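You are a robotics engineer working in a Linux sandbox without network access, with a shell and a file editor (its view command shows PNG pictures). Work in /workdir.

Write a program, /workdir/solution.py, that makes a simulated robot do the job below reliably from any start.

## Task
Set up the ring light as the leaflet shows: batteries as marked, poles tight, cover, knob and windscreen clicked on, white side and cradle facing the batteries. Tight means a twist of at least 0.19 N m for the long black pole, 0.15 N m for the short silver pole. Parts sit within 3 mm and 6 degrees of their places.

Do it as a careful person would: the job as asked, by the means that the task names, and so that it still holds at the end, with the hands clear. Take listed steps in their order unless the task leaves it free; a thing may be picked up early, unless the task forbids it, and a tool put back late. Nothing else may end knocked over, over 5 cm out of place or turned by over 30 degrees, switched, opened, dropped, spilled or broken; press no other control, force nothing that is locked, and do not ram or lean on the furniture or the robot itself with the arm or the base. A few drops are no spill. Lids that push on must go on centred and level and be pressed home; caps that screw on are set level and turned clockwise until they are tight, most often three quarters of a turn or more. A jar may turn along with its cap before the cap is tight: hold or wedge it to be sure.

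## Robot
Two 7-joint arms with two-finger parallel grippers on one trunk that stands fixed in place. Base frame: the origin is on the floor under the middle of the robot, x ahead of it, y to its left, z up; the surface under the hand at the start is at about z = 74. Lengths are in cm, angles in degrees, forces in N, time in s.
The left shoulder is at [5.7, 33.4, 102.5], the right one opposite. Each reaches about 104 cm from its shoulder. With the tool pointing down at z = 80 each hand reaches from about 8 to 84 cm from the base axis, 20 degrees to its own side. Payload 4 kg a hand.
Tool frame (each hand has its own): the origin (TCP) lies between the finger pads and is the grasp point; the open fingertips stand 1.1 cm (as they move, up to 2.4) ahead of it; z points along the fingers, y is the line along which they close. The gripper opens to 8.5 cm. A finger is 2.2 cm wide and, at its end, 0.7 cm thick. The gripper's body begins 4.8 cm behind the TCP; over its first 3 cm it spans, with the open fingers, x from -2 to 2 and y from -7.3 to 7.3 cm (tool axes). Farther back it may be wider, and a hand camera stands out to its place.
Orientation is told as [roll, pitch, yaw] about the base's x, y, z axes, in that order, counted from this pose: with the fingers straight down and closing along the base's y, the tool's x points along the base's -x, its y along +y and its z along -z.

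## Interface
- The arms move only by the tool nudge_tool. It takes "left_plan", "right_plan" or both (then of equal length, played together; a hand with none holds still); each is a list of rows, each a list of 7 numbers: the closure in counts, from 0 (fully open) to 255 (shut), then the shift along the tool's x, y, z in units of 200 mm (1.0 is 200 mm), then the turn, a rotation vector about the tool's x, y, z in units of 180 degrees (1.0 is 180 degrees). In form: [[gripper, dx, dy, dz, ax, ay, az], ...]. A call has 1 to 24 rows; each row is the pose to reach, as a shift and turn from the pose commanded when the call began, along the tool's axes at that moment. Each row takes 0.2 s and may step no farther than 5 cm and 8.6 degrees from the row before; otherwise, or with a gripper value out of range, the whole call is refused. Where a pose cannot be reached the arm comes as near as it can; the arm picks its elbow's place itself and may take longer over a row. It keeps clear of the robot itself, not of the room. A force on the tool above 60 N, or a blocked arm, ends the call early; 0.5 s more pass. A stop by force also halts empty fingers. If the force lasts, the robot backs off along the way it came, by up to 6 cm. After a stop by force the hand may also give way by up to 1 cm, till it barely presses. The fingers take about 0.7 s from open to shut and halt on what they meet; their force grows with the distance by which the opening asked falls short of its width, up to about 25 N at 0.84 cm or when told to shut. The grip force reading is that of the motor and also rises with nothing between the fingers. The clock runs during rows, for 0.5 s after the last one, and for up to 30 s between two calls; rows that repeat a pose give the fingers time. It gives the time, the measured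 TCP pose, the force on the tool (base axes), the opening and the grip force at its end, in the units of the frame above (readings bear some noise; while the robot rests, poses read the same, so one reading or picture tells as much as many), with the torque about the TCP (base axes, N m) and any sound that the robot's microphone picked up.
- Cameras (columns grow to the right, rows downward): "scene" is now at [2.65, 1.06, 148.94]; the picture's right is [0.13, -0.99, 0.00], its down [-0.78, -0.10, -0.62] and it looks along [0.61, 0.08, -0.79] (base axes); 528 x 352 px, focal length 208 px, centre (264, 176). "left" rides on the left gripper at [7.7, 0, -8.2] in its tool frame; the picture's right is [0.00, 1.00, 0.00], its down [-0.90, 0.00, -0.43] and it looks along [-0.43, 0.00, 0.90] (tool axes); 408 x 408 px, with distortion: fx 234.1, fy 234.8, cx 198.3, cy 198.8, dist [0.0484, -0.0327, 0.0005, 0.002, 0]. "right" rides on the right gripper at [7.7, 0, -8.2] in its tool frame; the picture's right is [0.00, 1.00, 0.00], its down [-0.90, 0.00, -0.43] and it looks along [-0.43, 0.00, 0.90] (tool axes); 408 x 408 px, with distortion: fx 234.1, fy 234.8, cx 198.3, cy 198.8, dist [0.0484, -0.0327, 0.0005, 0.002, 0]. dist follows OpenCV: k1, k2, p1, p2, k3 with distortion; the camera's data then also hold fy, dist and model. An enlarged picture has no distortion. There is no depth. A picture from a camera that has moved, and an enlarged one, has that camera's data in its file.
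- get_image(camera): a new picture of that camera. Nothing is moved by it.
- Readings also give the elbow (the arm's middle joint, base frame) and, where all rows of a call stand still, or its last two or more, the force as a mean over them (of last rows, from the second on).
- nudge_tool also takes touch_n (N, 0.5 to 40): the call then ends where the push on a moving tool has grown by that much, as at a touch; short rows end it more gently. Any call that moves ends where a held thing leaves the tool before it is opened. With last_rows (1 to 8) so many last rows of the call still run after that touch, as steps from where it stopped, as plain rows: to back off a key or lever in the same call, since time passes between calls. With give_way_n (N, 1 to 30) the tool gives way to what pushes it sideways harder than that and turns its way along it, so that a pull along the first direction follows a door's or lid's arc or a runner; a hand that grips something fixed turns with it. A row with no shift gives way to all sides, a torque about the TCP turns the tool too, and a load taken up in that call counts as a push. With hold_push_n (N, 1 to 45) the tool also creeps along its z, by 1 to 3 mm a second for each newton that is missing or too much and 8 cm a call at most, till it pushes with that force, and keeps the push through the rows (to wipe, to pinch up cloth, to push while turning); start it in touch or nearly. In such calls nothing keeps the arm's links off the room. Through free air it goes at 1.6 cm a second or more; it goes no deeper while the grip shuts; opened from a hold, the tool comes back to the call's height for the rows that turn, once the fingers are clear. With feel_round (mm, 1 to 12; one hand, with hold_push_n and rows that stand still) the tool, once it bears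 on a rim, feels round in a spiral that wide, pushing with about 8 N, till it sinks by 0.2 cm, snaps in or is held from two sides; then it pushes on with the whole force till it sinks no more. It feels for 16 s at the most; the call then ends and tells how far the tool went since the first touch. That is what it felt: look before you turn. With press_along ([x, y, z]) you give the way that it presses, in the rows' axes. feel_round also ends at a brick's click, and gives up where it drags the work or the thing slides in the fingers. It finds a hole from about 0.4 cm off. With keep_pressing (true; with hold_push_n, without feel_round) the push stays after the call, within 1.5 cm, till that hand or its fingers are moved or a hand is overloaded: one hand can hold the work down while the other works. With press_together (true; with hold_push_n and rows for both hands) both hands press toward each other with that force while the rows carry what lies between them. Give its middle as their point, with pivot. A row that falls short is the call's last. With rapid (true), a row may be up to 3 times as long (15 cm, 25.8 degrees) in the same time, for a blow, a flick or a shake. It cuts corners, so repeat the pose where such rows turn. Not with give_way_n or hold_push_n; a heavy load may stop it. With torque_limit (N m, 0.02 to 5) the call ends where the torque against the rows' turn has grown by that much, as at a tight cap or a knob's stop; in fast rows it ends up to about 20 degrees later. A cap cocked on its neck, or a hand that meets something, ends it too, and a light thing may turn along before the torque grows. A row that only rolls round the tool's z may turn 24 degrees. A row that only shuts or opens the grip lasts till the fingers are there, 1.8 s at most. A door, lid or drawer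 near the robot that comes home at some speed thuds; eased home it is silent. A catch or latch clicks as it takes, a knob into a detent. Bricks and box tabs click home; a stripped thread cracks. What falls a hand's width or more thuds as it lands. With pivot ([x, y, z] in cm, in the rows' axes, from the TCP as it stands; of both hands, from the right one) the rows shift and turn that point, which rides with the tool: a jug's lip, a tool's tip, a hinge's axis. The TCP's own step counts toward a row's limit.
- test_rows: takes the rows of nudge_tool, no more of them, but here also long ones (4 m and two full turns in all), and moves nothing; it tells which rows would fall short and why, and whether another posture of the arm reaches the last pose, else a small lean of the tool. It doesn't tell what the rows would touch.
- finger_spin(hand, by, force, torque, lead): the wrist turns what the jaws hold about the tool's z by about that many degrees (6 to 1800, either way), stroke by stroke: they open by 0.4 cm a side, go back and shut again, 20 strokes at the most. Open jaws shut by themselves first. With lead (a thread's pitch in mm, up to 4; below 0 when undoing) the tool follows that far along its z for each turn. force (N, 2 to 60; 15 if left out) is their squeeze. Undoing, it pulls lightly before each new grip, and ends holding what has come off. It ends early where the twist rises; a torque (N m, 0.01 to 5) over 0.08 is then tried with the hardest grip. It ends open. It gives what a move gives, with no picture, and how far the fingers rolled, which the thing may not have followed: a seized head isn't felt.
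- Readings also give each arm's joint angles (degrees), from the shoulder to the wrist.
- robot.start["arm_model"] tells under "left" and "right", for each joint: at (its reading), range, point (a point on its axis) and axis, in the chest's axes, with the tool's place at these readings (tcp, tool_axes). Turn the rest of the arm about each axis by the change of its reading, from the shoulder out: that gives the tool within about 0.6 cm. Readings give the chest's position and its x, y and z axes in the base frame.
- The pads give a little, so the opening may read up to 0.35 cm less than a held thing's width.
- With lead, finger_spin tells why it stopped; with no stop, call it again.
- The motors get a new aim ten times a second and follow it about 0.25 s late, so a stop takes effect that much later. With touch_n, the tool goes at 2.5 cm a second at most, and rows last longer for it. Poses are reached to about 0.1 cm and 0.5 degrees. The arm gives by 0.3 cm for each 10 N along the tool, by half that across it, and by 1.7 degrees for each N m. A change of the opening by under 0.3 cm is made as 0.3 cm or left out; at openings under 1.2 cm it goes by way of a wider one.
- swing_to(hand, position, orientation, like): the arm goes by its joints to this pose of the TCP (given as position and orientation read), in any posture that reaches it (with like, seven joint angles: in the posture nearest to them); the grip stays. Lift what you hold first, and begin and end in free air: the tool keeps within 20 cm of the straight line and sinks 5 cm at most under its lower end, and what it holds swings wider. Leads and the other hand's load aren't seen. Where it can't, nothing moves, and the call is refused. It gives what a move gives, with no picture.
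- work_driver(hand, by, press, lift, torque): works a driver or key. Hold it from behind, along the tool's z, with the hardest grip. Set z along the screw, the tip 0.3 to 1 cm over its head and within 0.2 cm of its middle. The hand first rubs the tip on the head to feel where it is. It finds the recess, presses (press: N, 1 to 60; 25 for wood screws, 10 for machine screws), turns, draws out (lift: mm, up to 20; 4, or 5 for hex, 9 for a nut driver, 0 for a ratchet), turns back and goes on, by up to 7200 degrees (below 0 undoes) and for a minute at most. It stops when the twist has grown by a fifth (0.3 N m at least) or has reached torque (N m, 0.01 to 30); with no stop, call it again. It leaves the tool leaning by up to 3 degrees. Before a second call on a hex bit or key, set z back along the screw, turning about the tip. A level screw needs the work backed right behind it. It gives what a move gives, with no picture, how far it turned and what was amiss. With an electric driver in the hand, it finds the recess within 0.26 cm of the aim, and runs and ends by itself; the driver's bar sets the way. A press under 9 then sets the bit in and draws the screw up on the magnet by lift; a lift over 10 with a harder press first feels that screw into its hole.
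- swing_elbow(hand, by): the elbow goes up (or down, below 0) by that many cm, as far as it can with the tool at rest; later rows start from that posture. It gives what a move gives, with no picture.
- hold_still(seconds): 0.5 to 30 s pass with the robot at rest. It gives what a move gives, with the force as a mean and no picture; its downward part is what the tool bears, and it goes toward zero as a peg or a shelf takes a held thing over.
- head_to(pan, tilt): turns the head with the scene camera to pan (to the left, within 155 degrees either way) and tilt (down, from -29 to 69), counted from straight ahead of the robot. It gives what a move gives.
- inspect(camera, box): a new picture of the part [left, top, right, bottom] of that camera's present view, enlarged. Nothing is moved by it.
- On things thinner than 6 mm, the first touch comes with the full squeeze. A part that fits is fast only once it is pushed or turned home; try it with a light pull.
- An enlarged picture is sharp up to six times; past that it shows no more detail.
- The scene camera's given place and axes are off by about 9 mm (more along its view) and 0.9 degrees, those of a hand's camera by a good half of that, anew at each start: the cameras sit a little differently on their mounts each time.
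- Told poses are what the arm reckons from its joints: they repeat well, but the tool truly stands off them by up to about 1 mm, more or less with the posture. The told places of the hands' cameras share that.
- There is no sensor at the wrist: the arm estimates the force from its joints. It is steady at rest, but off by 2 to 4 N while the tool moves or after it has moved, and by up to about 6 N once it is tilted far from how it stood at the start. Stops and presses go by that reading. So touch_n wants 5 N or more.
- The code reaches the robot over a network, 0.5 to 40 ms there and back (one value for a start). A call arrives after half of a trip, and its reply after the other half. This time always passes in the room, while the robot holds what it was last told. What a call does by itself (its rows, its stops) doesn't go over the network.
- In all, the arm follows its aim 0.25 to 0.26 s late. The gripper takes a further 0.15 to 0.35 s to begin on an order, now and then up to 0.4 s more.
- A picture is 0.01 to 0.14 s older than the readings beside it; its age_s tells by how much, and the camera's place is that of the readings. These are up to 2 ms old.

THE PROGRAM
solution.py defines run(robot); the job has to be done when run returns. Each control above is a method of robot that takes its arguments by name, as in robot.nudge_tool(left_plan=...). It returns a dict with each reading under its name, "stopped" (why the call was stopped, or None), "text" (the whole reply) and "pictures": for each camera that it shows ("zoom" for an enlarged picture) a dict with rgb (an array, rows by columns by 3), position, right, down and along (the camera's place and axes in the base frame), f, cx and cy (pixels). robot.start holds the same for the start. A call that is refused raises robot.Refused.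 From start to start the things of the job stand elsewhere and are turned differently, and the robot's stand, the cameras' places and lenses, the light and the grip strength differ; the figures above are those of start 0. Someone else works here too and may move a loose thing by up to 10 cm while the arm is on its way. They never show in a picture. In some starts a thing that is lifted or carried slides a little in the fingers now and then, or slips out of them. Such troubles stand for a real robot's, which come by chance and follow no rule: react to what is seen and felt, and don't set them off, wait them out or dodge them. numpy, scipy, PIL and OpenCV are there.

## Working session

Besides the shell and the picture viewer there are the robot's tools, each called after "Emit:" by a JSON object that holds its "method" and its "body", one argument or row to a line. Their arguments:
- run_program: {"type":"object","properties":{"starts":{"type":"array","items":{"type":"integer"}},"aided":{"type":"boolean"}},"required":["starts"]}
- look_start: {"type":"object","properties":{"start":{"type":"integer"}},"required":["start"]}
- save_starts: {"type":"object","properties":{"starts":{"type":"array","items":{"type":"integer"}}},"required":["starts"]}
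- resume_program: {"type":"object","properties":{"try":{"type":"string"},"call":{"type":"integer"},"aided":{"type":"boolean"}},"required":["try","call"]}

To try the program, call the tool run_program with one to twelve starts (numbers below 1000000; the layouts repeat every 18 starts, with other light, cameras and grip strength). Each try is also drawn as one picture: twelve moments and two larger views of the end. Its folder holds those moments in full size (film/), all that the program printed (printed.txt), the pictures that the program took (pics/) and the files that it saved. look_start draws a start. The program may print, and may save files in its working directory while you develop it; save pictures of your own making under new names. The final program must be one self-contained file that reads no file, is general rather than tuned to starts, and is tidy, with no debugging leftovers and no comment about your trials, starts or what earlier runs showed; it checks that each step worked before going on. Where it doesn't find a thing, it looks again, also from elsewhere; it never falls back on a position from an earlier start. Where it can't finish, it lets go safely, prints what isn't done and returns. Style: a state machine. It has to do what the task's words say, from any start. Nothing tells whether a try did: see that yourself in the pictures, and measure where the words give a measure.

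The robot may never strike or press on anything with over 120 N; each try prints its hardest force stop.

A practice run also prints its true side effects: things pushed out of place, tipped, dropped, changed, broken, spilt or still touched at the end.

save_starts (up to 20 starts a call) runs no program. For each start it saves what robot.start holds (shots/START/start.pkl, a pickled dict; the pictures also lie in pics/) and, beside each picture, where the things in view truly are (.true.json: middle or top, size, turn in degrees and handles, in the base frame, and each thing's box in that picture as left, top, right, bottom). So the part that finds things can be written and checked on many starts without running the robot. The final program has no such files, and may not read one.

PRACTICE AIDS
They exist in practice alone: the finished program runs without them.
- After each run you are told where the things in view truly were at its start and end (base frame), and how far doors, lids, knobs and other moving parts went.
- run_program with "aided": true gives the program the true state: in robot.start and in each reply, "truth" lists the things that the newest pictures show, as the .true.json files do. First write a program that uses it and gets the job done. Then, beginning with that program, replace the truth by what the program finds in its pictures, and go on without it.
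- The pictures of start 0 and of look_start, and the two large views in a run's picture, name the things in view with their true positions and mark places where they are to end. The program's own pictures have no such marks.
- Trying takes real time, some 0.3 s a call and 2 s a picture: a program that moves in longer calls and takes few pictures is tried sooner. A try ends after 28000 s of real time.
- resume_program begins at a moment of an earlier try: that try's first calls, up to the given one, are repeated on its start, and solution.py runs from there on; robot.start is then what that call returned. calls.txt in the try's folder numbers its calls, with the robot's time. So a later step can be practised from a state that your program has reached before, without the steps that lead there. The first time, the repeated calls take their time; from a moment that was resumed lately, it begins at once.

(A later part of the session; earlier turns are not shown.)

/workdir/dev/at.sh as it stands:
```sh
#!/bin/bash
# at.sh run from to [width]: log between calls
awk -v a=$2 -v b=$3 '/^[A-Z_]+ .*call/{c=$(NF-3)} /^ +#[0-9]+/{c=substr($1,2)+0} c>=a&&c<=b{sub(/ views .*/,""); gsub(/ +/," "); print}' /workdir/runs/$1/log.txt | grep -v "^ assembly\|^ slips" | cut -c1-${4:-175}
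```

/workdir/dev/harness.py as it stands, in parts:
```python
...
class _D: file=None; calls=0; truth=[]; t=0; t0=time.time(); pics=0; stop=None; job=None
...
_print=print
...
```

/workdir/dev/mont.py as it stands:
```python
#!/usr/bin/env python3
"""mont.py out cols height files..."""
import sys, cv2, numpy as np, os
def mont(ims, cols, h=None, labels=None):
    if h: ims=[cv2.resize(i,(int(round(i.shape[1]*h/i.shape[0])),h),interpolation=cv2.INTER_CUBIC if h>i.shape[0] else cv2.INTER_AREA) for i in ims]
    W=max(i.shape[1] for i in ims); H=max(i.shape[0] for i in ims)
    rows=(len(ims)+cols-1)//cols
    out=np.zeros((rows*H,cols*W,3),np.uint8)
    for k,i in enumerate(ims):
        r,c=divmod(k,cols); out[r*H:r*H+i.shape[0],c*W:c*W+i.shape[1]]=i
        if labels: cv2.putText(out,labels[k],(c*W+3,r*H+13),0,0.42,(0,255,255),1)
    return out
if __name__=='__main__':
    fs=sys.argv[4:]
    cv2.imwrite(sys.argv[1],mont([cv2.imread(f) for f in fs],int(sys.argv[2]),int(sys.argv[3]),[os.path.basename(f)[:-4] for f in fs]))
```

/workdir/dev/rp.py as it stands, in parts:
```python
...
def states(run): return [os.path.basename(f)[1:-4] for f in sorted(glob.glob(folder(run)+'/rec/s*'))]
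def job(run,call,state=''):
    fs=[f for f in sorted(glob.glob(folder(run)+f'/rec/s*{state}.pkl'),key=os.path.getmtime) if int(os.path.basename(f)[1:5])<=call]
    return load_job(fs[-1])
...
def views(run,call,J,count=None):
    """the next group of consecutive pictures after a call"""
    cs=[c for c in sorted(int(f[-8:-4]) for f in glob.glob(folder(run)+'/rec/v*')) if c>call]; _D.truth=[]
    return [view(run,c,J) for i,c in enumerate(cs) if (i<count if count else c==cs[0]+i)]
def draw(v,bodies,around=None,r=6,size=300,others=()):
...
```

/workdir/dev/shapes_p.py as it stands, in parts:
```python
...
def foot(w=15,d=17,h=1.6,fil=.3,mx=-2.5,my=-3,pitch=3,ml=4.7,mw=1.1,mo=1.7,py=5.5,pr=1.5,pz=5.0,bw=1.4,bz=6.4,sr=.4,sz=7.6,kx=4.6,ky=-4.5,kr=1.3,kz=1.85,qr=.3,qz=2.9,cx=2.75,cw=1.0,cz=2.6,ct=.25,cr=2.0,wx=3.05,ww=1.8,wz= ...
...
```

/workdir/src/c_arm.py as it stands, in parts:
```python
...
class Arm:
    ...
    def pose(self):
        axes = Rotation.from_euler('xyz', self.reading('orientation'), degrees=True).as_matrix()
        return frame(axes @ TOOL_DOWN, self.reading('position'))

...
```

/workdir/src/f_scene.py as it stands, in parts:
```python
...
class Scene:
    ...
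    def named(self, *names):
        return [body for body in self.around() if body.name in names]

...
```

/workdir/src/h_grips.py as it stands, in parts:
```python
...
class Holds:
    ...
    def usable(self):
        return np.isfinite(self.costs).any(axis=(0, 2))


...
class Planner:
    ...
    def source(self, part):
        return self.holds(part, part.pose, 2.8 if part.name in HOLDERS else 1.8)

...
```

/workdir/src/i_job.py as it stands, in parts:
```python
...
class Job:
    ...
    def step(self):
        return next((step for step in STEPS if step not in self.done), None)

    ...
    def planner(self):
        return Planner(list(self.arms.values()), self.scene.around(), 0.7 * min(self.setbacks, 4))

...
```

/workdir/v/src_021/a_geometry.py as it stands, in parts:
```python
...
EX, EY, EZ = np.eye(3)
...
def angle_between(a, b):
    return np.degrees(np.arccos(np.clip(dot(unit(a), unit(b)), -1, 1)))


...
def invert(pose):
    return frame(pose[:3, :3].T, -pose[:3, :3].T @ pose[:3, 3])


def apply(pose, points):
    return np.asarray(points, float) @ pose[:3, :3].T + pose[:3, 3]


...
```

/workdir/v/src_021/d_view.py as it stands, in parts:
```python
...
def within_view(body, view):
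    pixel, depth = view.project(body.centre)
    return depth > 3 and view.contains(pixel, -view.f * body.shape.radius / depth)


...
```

```bash
cd /workdir && cat src/e_search.py
```

```text
# ----------------------------------------------------------------------------- finding things

WORK_AREA = ((28.0, -72.0), (96.0, 72.0))
SUPPORTS = ('foot', 'board')
BOX_STANCES = (EZ, -EZ, EY, -EY, EX, -EX)

# For round parts: the angles between axis and vertical at which they rest on a level surface,
# and those at which they are looked for on a step.
ROUND_STANCES = {
    'battery': ((90, 0), (65, 78, 102, 115)),
    'knob': ((0, 90, 180), (18, 36, 65, 115, 150)),
    'black pole': ((0, 90), (60, 70, 80, 100, 110, 120)),
    'silver pole': ((0, 90), (62, 76, 104, 118)),
    'microphone': ((0, 90), (60, 70, 80, 100, 110)),
    'windscreen': ((0, 90, 180), (25, 60, 120, 150)),
}


def stances(name):
    """The directions, in a thing's own axes, that point up when it rests level and when it leans."""
    if name in ROUND_STANCES:
        return [[turn(angle * EY)[:3, 2] for angle in angles] for angles in ROUND_STANCES[name]]
    return ([EZ] if name in SUPPORTS else BOX_STANCES), []


def is_slab(solid):
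    return isinstance(solid, Box) and solid.half[:2].min() > 5


def likeness(shape, axes, origins, views, masks, tolerance):
    """Scores many poses of a shape by the edges and colours along its outline."""
    usable = np.flatnonzero(shape.kinds != 'hole')
    picked = usable[thinned(len(usable), 56 if shape.radius < 5 else 110)]
    point, tangent, face_a, face_b = (shape.rows[picked, i:i + 3].astype(np.float32) for i in (0, 3, 6, 9))
    radius, colours = shape.rows[picked, 12].astype(np.float32), shape.colours[picked]
    sideways = np.cross(face_a + face_b * (shape.kinds[picked, None] == 'edge'), tangent)
    total, count = np.zeros(len(axes)), np.zeros(len(axes))
    centres = origins + axes @ shape.centre
    for view, mask in zip(views, masks):
        camera, (pixels, depth) = view.pose, view.project(centres)
        hopeful = np.flatnonzero(view.contains(pixels, -30) & (depth > 4) & (total > 0.22 * count - 3))
        if not len(hopeful):
            continue
        edges = view.edge_maps(max(1, round(tolerance * view.f / np.median(depth[hopeful]))))
        for batch in np.array_split(hopeful, len(hopeful) // 1500 + 1):
            rotation = (camera[:3, :3].T @ axes[batch]).astype(np.float32)
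            origin = ((origins[batch] - camera[:3, 3]) @ camera[:3, :3]).astype(np.float32)
            eye = -np.einsum('nij,ni->nj', rotation, origin)
            x, y, z = (rotation @ point.T + origin[:, :, None]).transpose(1, 0, 2)
            tx, ty, tz = (rotation @ tangent.T).transpose(1, 0, 2)
            a, b, side = (eye @ v.T - dot(point, v) for v in (face_a, face_b, sideways))
            nx, ny = y * tz - z * ty, z * tx - x * tz
            direction = np.rint(np.arctan2(ny, nx) * (DIRECTIONS / np.pi)).astype(int) % DIRECTIONS
            size, scale = np.copysign(np.sqrt(nx * nx + ny * ny) + 1e-6, side + 1e-6), view.f / np.maximum(z, 1)

            def pixel(outward):
                return tuple(np.clip((centre + outward * normal / size) * scale + float(middle + 0.5), 0, most - 1)
                             .astype(int) for centre, normal, middle, most
                             in zip((y, x), (ny, nx), view.middle[::-1], view.rgb.shape))

            inside = pixel(radius - 0.35)
            seen = ((a * b < 0) | (shape.kinds[picked] != 'edge')) & mask[inside]
            colour = np.empty(seen.shape, np.float32)
            for name in set(colours):
                own = colours == name
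                colour[:, own] = view.likely(name)[inside[0][:, own], inside[1][:, own]]
            total[batch] += (seen * edges[(direction, *pixel(radius))] * (0.3 + 0.7 * colour)).sum(axis=1) / 255
            count[batch] += seen.sum(axis=1)
    return total / (count + len(picked) / 2)


def open_pixels(view, bodies, colour=None):
    """Per pixel: whether it shows neither the robot nor a known thing, slabs of other colours aside."""
    mask = (view.robot_depth > 150).astype(np.uint8)
    for body in (body for body in bodies if within_view(body, view)):
        for solid in body.shape.all_solids:
            if not is_slab(solid) or solid.colour == colour:
                for piece in solid.pieces():
                    pixels, depth = view.project(apply(body.pose @ solid.pose, piece))
                    if depth.min() > 1:
                        cv2.fillConvexPoly(mask, cv2.convexHull(np.rint(pixels).astype(np.int32)), 0)
    mask[[0, -1]] = mask[:, [0, -1]] = 0
    return mask.astype(bool)


class Search:
    """Tries a thing in all its stances and headings all over an area, and fits the best poses."""

    def __init__(self, name, views, known, area=WORK_AREA):
        self.name, self.shape, self.views, self.known = name, SHAPES[name], views, known
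        self.cell = 0.9 if name in SUPPORTS else 0.6
        self.corner = np.append(area[0], TABLE_HEIGHT)
        self.counts = np.ceil((np.array(area[1]) - area[0]) / self.cell).astype(int)
        self.masks = [open_pixels(view, known, self.shape.solids[0].colour) for view in views]
        self.layers = {}

    def terrain(self):
        """Per cell: the height above the table of what a part may rest on."""
        cells = np.stack(np.meshgrid(*map(np.arange, self.counts), [0], indexing='ij'), axis=-1)[:, :, 0]
        heights = np.zeros(self.counts, np.float32)
        for body in self.known if self.name not in SUPPORTS else ():
            for solid in body.shape.solids:
                top = solid.pose[2, 3] + solid.half[2]
                if body.name in (*SUPPORTS, 'cover') and solid.half[:2].max() > 3:
                    local = apply(invert(body.pose), self.corner + self.cell * cells)
                    local[..., 2] = top - 0.1
                    over = solid.distance(local) < 0.05
                    heights[over] = np.maximum(heights[over], body.pose[2, 3] + top - TABLE_HEIGHT)
        return heights

    def layer(self, colour, level):
        """Per cell, at a height: the share of the views that show a colour there."""
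        if (colour, level) not in self.layers:
            votes = np.zeros((*self.counts, 2), np.float32)
            for view, mask in zip(self.views, self.masks):
                if (colour, view) not in self.layers:
                    likely = view.likely(colour) * (view.busy if colour == 'metal' else 1)
                    self.layers[colour, view] = np.dstack([likely * mask, mask]).astype(np.float32)
                plane = (invert(view.pose) @ shift(*self.corner + level * self.cell * EZ))[:3, [1, 0, 3]]
                lens = np.array([[view.f, 0, view.middle[0]], [0, view.f, view.middle[1]], [0, 0, 1]])
                votes += cv2.warpPerspective(self.layers[colour, view], lens @ plane * (self.cell, self.cell, 1),
                                             tuple(map(int, self.counts[::-1])),
                                             flags=cv2.WARP_INVERSE_MAP | cv2.INTER_LINEAR)
            self.layers[colour, level] = votes[..., 0] / (votes[..., 1] + 0.4)
        return self.layers[colour, level]

    def moved(self, grid, offset):
        """A grid as it reads at an offset from each cell."""
        warp = np.array([[1, 0, offset[1] / self.cell], [0, 1, offset[0] / self.cell]])
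        return cv2.warpAffine(grid, warp, grid.shape[::-1], flags=cv2.WARP_INVERSE_MAP | cv2.INTER_NEAREST)

    def candidates(self, most):
        """The resting poses at which the thing's core has the right colours in most views."""
        shape, terrain, found = self.shape, self.terrain(), []
        cores = [(point, solid.colour) for solid in shape.solids if solid.half.min() > 0.2 and solid.half.max() > 0.8
                 for point in apply(solid.pose, solid.core())]
        cores = [cores[index] for index in thinned(len(cores), 12)]
        hull = np.vstack([apply(solid.pose, piece) for solid in shape.solids for piece in solid.pieces()])
        level, leaning = stances(self.name)
        for number, up in enumerate([*level, *leaning]):
            spun = self.name in ROUND_STANCES and abs(up[2]) > 0.99
            for yaw in 180 * spread(1.0, 2.0 if spun else min(0.17, 0.55 * self.cell / shape.radius), 90):
                axes = (turn(yaw * EZ) @ invert(frame_along(up, EX)))[:3, :3]
                offsets = (hull - shape.centre) @ axes.T
                under = [(self.moved(terrain, offset), offset[2]) for offset in underside(offsets)]
                height = np.max([ground - depth for ground, depth in under], axis=0)
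                possible = np.ptp([ground for ground, _ in under], axis=0) > (0.3 if number >= len(level) else -1)
                levels, score = np.rint(height / self.cell).astype(int), np.zeros(self.counts, np.float32)
                for base in np.unique(levels[possible]):
                    for point, colour in cores:
                        offset = axes @ (point - shape.centre)
                        layer = self.layer(colour, base + round(offset[2] / self.cell))
                        score += (levels == base) * self.moved(layer, offset) / len(cores)
                cells = np.argwhere(possible & (score > 0.25))
                cells = cells[np.argsort(-score[tuple(cells.T)])[:most // (1 if spun else 15)]]
                centres = self.corner + np.column_stack([cells * self.cell, height[tuple(cells.T)]])
                found.append((score[tuple(cells.T)], np.broadcast_to(axes.astype(np.float32), (len(cells), 3, 3)),
                              centres - axes @ shape.centre, np.full(len(cells), number - len(level))))
        score, *poses = (np.concatenate(column) for column in zip(*found))
        return [column[np.argsort(-score)[:most]] for column in poses]

    def seeds(self):
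        """Differing poses, the likeliest first, and for each whether the thing rests level in it."""
        axes, origins, stance = self.candidates(12000)
        score = likeness(self.shape, axes, origins, self.views, self.masks, 0.6 * self.cell)
        centres = origins + axes @ self.shape.centre
        while score.max(initial=0) > 0.12:
            best = score.argmax()
            yield frame_along(axes[best][:, 2], axes[best][:, 0], origins[best]), stance[best] < 0
            alike = dot(axes[:, :, 2], axes[best, :, 2]) if self.name in ROUND_STANCES else \
                (np.einsum('nij,ij->n', axes, axes[best]) - 1) / 2
            near = length(centres - centres[best])
            score[near < 2.5] *= np.where(stance == stance[best], 0.8, 0.97)[near < 2.5]
            score[(near < 1.4) & (alike > 0.85) & (stance == stance[best])] = 0

    def fitted(self, pose, level, scatters=NARROWING):
        body = Body(self.name, self.shape, pose)
        fit({body: stiffness(LEVEL if level else FREE)}, self.views, self.known, scatters)
        return self.credit(body) * (1 if level else 0.93), body

    def credit(self, body):
        """A body's support, less where it would float, sink into something or lie far from the rest."""
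        points, radii = apply(body.pose, body.shape.balls[:, :3]), body.shape.balls[:, 3]
        gap = (np.min([points[:, 2] - TABLE_HEIGHT] + [other.distance(points) for other in self.known], axis=0)
               - radii).min()
        away = min((other.distance(body.centre) for other in self.known if other.name in SUPPORTS), default=0)
        return (support(body, self.views, self.known)[0] * ramp(abs(gap), 1.0, 0.25)
                * (1 - 0.3 * ramp(away - body.shape.radius, 4, 14)))

    def results(self, count=8):
        """Pairs of credit and body, the best first."""
        found = ranked(self.fitted(*seed) for seed in itertools.islice(self.seeds(), count))
        if self.name not in SUPPORTS:
            found += [self.fitted(body.pose, False, NARROWING[1:]) for _, body in found[:3]]
        return ranked(found)


def ranked(pairs):
    return sorted(pairs, key=lambda pair: -pair[0])


def underside(offsets):
    """The lowest of the points in each square of a coarse grid."""
    order = np.argsort(offsets[:, 2] + 1e-3 * length(offsets[:, :2]))
    squares = np.rint(offsets[order, :2] / max(1.5, np.abs(offsets[:, :2]).max() / 2))
    return offsets[order[np.unique(squares, axis=0, return_index=True)[1]]]
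```

```bash
cd /workdir && dev/at.sh 022_start12 641 658 190 | grep -v "align"; dev/at.sh 022_start5 800 808 190 | grep -v "align"; grep -h "w 2\.[0-9]* \|w 3\.[0-9]* " runs/01[1-3]_start3/*.txt 2>/dev/null | head -5
```

```text
 #642 nudge r3 t=998 [68.01 1.86 89.88] F [-0.9 0.2 0.7] w 3.24 2.2 
 held 0.7 [69.09 1.51 90.11] yaw -94.2 tilt 1.1 | err [0.09 0.01 0.01] yaw -180 tilt 1 in hand [ 0.03 -0.02 -0.05] [-0.1 -0.7 -0.3]
 #646 nudge r1 t=1000 [68.02 1.9 89.78] F [-0.9 -0.4 -0.8] w 3.27 2.3 
LOWER windscreen call 646 t=1000 real 1077
 #647 nudge r11 t=1002 {'touch_n': 7.0} [68.16 1.91 86.78] F [0.3 0.3 3.8] w 3.27 2.8 snap 
 height -0.05
 #648 nudge r8 t=1005 {'hold_push_n': 6.2} [68.23 1.87 86.44] F [0.5 0.1 4.3] w 3.27 3.3 
 #649 nudge r1 t=1005 [68.21 1.87 86.44] F [0.8 0.4 2.4] w 3.27 3.0 
 height -0.39
RELEASE windscreen call 649 t=1005 real 1085
 #650 nudge r1 t=1006 [68.19 1.92 86.28] F [0.2 0.7 0. ] w 5.64 0.0 
 #651 nudge r7 t=1008 [65.01 3.06 89.12] F [ 1.2 0.3 -2.2] w 5.64 0.1 
CHECK windscreen call 651 t=1008 real 1088
 seated? 0.74 0.10 2.5 [ 0.01 -0.05 0.09] [ 2.4 -0.6 -0.1] [69.04 1.55 87.17] yaw -94.1 tilt 2.3 | err [-0.06 0.05 0.07] yaw -180 tilt 0
CHOOSE ring call 654 t=1008 real 1090
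 plan ring left final=True cost 2.1 w 2.2 tilt 30>30 grip [-7.06 -0. 11.23] pick [66.97 -9.98 86.34] put [ 69.08 19.1 103.5 ]
APPROACH ring call 656 t=1008 real 1092
 #658 nudge r12 t=1014 [ 56.23 -12.56 112.18] F [0.2 0.2 0.8] w 5.64 0.2 
 #800 nudge r1 t=1240 [69.13 -0.27 89.82] F [0.9 2.1 0.9] w 3.36 8.5 
LOWER windscreen call 800 t=1240 real 1353
 #801 nudge r11 t=1243 {'touch_n': 7.0} [69.12 -0.22 86.8 ] F [0.3 0.4 5.8] w 3.36 9.0 snap 
 height -0.01
 #802 nudge r8 t=1245 {'hold_push_n': 7.9} [69.14 -0.21 86.79] F [0. 0.2 7.8] w 3.36 8.4 
 #803 nudge r1 t=1246 [69.12 -0.2 86.8 ] F [0.2 0.6 4.9] w 3.36 8.0 
 height -0.02
RELEASE windscreen call 803 t=1246 real 1360
 #804 nudge r1 t=1247 [69.11 -0.2 86.68] F [0.8 0.1 1.4] w 4.51 0.0 
 #805 nudge r7 t=1249 [69.37 -4.48 86.73] F [1.5 2. 0.7] w 4.51 0.0 
CHECK windscreen call 805 t=1249 real 1362
 seated? 0.80 0.03 0.1 [-0.01 -0.01 0.03] [-0. 0.1 1.1] [69.08 1.38 87.11] yaw -87.4 tilt 0.4 | err [-0.02 -0.02 0.01] yaw -24 tilt 0
CHOOSE ring call 808 t=1249 real 1364
 plan ring right final=True cost 2.2 w 2.2 tilt 60>60 grip [ 0.63 0. 17.66] pick [53.78 -8.09 92.78] put [ 69.22 11.21 109.96]
grip      t=258.9 [ 50.08 -19.55  81.54] [ -0.1   0.2 179.8] F [-0.5  0.  -0.4] M [-0.14 -0.04 -0.01] w 2.44 41.9 q7 -44  
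above     t=269.2 [68.95 -2.95 90.7 ] [  0.3   0.2 -90.2] F [ 2.  -0.8  0.2] M [-0.12  0.27 -0.02] w 2.44 42.0 q7 56  
touch     t=271.5 [69.02 -2.9  86.99] [ -0.1   0.3 -90.3] F [0.3 2.2 1.9] M [-0.04  0.12  0.03] w 2.44 41.8 q7 55 row 1 (right hand): the force on the tool changed by as much as was asked; the commanded pose now lies on the  
press6    t=273.7 [69.02 -2.9  86.99] [ -0.1   0.4 -90.4] F [-0.7  2.1  5.5] M [-0.07  0.18  0.02] w 2.44 42.4 q7 55  
roll      t=275.4 [69.09 -2.92 86.97] [  -0.2    0.1 -135.2] F [0.7 0.6 3.3] M [0.34 0.11 0.11] w 2.44 41.5 q7 12  
```

```bash
cd /workdir && dev/at.sh 022_start2 264 276 190; dev/at.sh 022_start5 388 400 190
```

```text
 #264 nudge r3 t=362 [53.14 3.91 80.43] F [0.1 1. 3. ] w 2.37 37.2 
 held 0.57 [54.1 2.43 78.86] yaw -89.9 tilt 0.2 | err [ 0.2 -0.27 -0.04] yaw 55 tilt 3 in hand [-0.12 -0.02 0.14] [-0.2 -0. 0.3]
 align 0.09 0.2 [-0.06 0.07 -0.03]
 #268 nudge r1 t=364 [53.03 3.9 80.45] F [0.6 1. 2.8] w 2.37 36.6 
LOWER knob call 268 t=364 real 533
 #269 nudge r8 t=365 {'touch_n': 7.0} [53.07 4.01 79.39] F [-1.1 0.3 3.5] w 2.37 36.9 stopped in row 6 (right hand): TOUCH
 #270 nudge r5 t=367 {'touch_n': 7.0} [53.06 4.02 79.39] F [-1.2 0.7 3.8] w 2.37 37.5 stopped in row 3 (right hand): TOUCH
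 height 0.99
 #271 nudge r8 t=369 {'hold_push_n': 9.8} [53.07 3.98 79.38] F [-2.8 -0.2 10.1] w 2.37 36.8 
 #272 nudge r1 t=370 [53.07 3.98 79.38] F [-1.3 0.2 5.8] w 2.37 36.8 
 height 0.99
 #273 nudge r8 t=375 {'hold_push_n': 12.8, 'feel_round': 4} [53.23 3.69 78.48] F [-0.8 1.3 5. ] w 2.37 36.8 stopped in row 8 (right hand): it sank and bears again, or is held from two sides;
 FELT height 0.11
 #274 nudge r8 t=377 {'hold_push_n': 29.8} [53.2 3.71 78.25] F [-7.8 -3.4 29.3] w 2.37 36.6 snap 
 #275 nudge r1 t=378 [53.21 3.69 78.27] F [-2.8 -0.7 14.1] w 2.37 37.1 
 #276 nudge r1 t=378 [53.22 3.68 78.27] F [-0.1 1. 6.1] w 2.37 36.6 
 height -0.11 1
RELEASE knob call 276 t=378 real 551
 #388 nudge l1 t=571 [68.82 11.34 92.4 ] F [ 0.9 -0.4 4.4] w 2.45 35.5 
 held 0.74 [69.16 11.92 92.94] yaw -90.1 tilt 0.4 | err [0.06 0.12 0.04] yaw -48 tilt 3 in hand [-0.02 0. 0.01] [-0. -0. -0.1]
 align 0.06 0.2 [ 0.06 -0. -0.01]
 #392 nudge l1 t=572 [68.91 11.36 92.45] F [ 0.4 -0.7 3.7] w 2.45 35.7 
LOWER silver pole call 392 t=572 real 746
 #393 nudge l9 t=574 {'touch_n': 7.0} [68.96 11.26 91.6 ] F [ 0.6 -1.3 5.5] w 2.45 35.8 stopped in row 6 (left hand): TOUCH
 #394 nudge l6 t=575 {'touch_n': 7.0} [68.94 11.25 91.6 ] F [ 0.8 -1.4 5.3] w 2.45 35.9 stopped in row 4 (left hand): TOUCH
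 height 1.41
 #395 nudge l8 t=578 {'hold_push_n': 10.7} [68.93 11.28 91.59] F [ 0.2 -2.2 10.3] w 2.45 36.3 
 #396 nudge l1 t=578 [68.94 11.29 91.59] F [ 0.9 -2.3 7.9] w 2.45 35.7 
 height 1.41
 #397 nudge l8 t=584 {'hold_push_n': 13.7, 'feel_round': 4} [68.89 11.56 90.53] F [ 2.7 -0.8 4.1] w 2.45 35.6 stopped in row 8 (left hand): it sank and bears again, or is held from two sides
 FELT height 0.35
RELEASE silver pole call 397 t=584 real 760
 #398 nudge l1 t=586 [68.89 11.56 90.52] F [ 2.5 -0.7 2.8] w 4.72 0.0 
 #399 nudge l9 t=588 [66.85 7.27 93.57] F [1.2 0.1 2.8] w 4.72 0.1 
CHECK silver pole call 399 t=588 real 762
 seated? 0.79 0.10 0.9 [ 0.06 -0.08 -0. ] [-0.3 0.9 1.3] [69.16 11.8 91.09] yaw -88.9 tilt 1.0 | err [ 0.06 -0.2 -0.01] yaw -48 tilt 0
```

```bash
cd /workdir && grep -h "^LOWER battery\|^CLICK battery\|snap\|seated?\| height" runs/022_start9/log.txt | head -32 | sed 's/  */ /g' | cut -c1-170
```

```text
LOWER battery call 63 t=114 real 237
 height 0.21
 #65 nudge l8 t=118 {'hold_push_n': 6.9} [56.61 1.79 78.13] F [-2.5 2.2 5. ] w 1.4 27.5 snap 
 height -0.01
 seated? 0.69 0.02 0.3 [-0.01 0.02 -0.01] [-0.1 0.2 0.1] [56.63 1.82 76.3 ] yaw 178.8 tilt 90.3 | err [0.03 0.02 0. ] yaw 179 tilt 16
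LOWER battery call 228 t=328 real 413
 height 0.25
 #230 nudge r8 t=332 {'hold_push_n': 5.7} [56.71 4.85 78.46] F [-0.3 -0.7 4.8] w 1.4 27.9 snap 
 height 0.11
 seated? 0.63 0.15 0.2 [-0.14 -0.03 -0.03] [-0.2 0. -0.2] [56.65 4.85 76.43] yaw 178.8 tilt 90.1 | err [-0.05 0.05 0.03] yaw 179 tilt 23
LOWER battery call 300 t=427 real 508
 #301 nudge l8 t=429 {'touch_n': 7.0} [56.81 7.8 78.26] F [ 1.4 -0.9 -4.1] w 1.36 27.3 snap stopped in row 8 (left hand): TOUCH
 height 0.12
 height -0.04
 seated? 0.68 0.08 0.3 [ 0.08 -0.01 -0.01] [ 0.2 0.2 -0.1] [56.77 7.84 76.2 ] yaw 178.3 tilt 90.2 | err [ 0.07 0.04 -0.1 ] yaw 179 tilt 20
 height 0.81
 height 0.19
 #334 nudge l8 t=463 {'hold_push_n': 26.7} [56.69 4.82 80.23] F [-7.5 7. 26.5] w 1.2 27.5 snap 
 height 0.05 1
 seated? 0.65 0.11 0.6 [ 0. -0.04 0.11] [-0.6 -0. 0. ] [56.69 4.83 77.28] yaw 178.5 tilt 0.4 | err [-0.01 0.03 0.08] yaw 178 tilt 0
 height 0.11
 height 0.09
 #370 nudge l8 t=499 {'hold_push_n': 28.0} [50.31 6.13 78.31] F [-6.4 2.6 27.9] w 2.36 28.2 snap 
 height -0.25 1
 seated? 0.75 0.11 0.8 [ 0.02 -0.04 -0.1 ] [-0.7 0.3 -0.2] [49.74 6.53 76.68] yaw 178.1 tilt 0.6 | err [ 0.04 0.03 -0.12] yaw 128 tilt 0
 height -0.05
 height -0.04
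 seated? 0.68 0.06 1.1 [-0.02 0.01 -0.06] [ 1. 0. -0.4] [54.03 -3.59 79.74] yaw 178.1 tilt 1.2 | err [ 0.03 0.01 -0.06] yaw -2 tilt 0
 height -0.08
 height -0.08
 height 0.41
 height 0.41
```

```bash
cd /workdir && cat > /tmp/a.py <<'E'
exec(open('/workdir/dev/rp.py').read())
_D.file=open('/dev/null','w')
R='022_start16'
for s in states(R):
    if s.endswith('CHOOSE'):
        J=job(R,int(s[:4]),'CHOOSE'); w=J.scene.named('windscreen')
        if w:
            P=J.planner(); H=P.source(w[0]); _print(s,J.step.name,'%.1f'%H.costs.min(),H.usable.sum(),apply(invert(J.scene.foot.pose),w[0].centre),angle_between(w[0].pose[:3,2],EZ).round())
J=job(R,583,'CHOOSE'); V=views(R,585,J,12); w=J.scene.named('windscreen')[0]
V=[v for v in V if within_view(w,v)]
cv2.imwrite('/workdir/v/a.png',mont([draw(v,[],w.centre,14,260) for v in V[:8]],4))
E
python /tmp/a.py; cat dev/p1.py
```

```text
0040_CHOOSE battery 0.1 99 [9.48 0.94 1.74] 90.0
0091_CHOOSE battery 0.1 63 [9.2  5.45 1.72] 90.0
0127_CHOOSE battery 0.1 63 [9.2  5.39 1.69] 90.0
0159_CHOOSE battery 0.1 62 [9.18 5.46 1.68] 90.0
0190_CHOOSE cover 0.1 62 [9.15 5.39 1.67] 90.0
0223_CHOOSE knob 0.1 62 [9.17 5.42 1.67] 90.0
0231_CHOOSE knob 0.1 62 [9.17 5.42 1.67] 90.0
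0272_CHOOSE crossbar 0.1 62 [9.18 5.39 1.68] 90.0
0303_CHOOSE black pole 0.8 10 [9.18 5.39 1.68] 90.0
0354_CHOOSE silver pole 0.7 2 [9.16 5.47 1.68] 90.0
0407_CHOOSE silver pole 0.7 2 [9.16 5.46 1.67] 90.0
0456_CHOOSE cradle 0.7 2 [9.21 5.48 1.67] 90.0
0489_CHOOSE microphone 0.6 3 [9.19 5.45 1.68] 90.0
0515_CHOOSE microphone inf 0 [9.19 5.45 1.68] 90.0
0523_CHOOSE microphone inf 0 [9.19 5.45 1.68] 90.0
0544_CHOOSE microphone inf 0 [9.19 5.45 1.68] 90.0
0555_CHOOSE microphone inf 0 [9.19 5.45 1.68] 90.0
0583_CHOOSE windscreen inf 0 [9.23 5.49 1.68] 90.0
0623_CHOOSE windscreen inf 0 [9.17 5.43 1.68] 90.0
0659_CHOOSE windscreen inf 0 [9.14 5.42 1.68] 90.0
0695_CHOOSE windscreen inf 0 [9.15 5.42 1.67] 90.0
exec(open('/workdir/dev/ds.py').read())
ST=[('battery',shift(*b,2.33)@turn(90*EY)@shift(z=-2.5),2) for b in BAYS]+[('cover',shift(-2.5,-3,1.6),2.3),('knob',shift(*KNOB_SHAFT,1.9),2),('crossbar',shift(*POST,4.6),3.8),('black pole',shift(*POST,6.2),2.2),('silver pole',shift(*POST,13.25),2.2),('cradle',shift(-10.5,5.5,5),2.8),('microphone',shift(10.5,5.5,5),2.8),('windscreen',shift(10.5,5.5,11.2),3),('ring',shift(*POST,18.3),2.8)]
for s in map(int,sys.argv[1:]):
    d=pickle.load(open(glob.glob(f'/workdir/runs/01[678]_start{s+18}/shots.pkl')[0],'rb'))
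    class R: start=d['start']
    link=Link(R); arms=[Arm(link,k) for k in SIDES]
    B=[Body(n,SHAPES[n],p) for n,p in pickle.load(open(f'v/layout{s}.pkl','rb'))]; foot=B[0]
    back=max(placed_balls(b)[:,0].max()+(8 if b.name=='board' else 3) for b in B)
    B.append(Body('behind',Shape(Box((40,160),(0,12),'any')),shift(back+20,0,74)))
    if s in(13,16,17): foot.pose=shift(-4.5 if s<17 else -2.7)@foot.pose
    done=[]; out=[]
    for name,seat,hover in ST:
        part=[b for b in B if b.name==name and b not in done][0]; done.append(part); t=time.time(); txt=''
        for i in range(4):
            P=Planner(arms,B); T=P.next_transfer(part,foot.pose@seat,hover,[b for b in B if b.name in PINCHES and b is not foot and b not in done])
            if not T: txt+=' FAIL'; break
            txt+=' ('+T.part.name+')' if T.part is not part else ''; txt+=' %s%.0f>%.0f/%.1f'%(T.arm.side[0].upper(),angle_between((T.part.pose@T.grip)[:3,2],-EZ),angle_between((T.target@invert(T.held))[:3,2],-EZ),T.cost)
            T.part.pose=T.target
            if T.final: break
        part.pose=foot.pose@seat; out.append(name[:3]+txt+(' %.0fs'%(time.time()-t) if time.time()-t>4 else ''))
    print(s,'|'.join(o for o in out if o.count('/')!=1 or float(o.split('/')[1][:3])>2.4),flush=True)
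```

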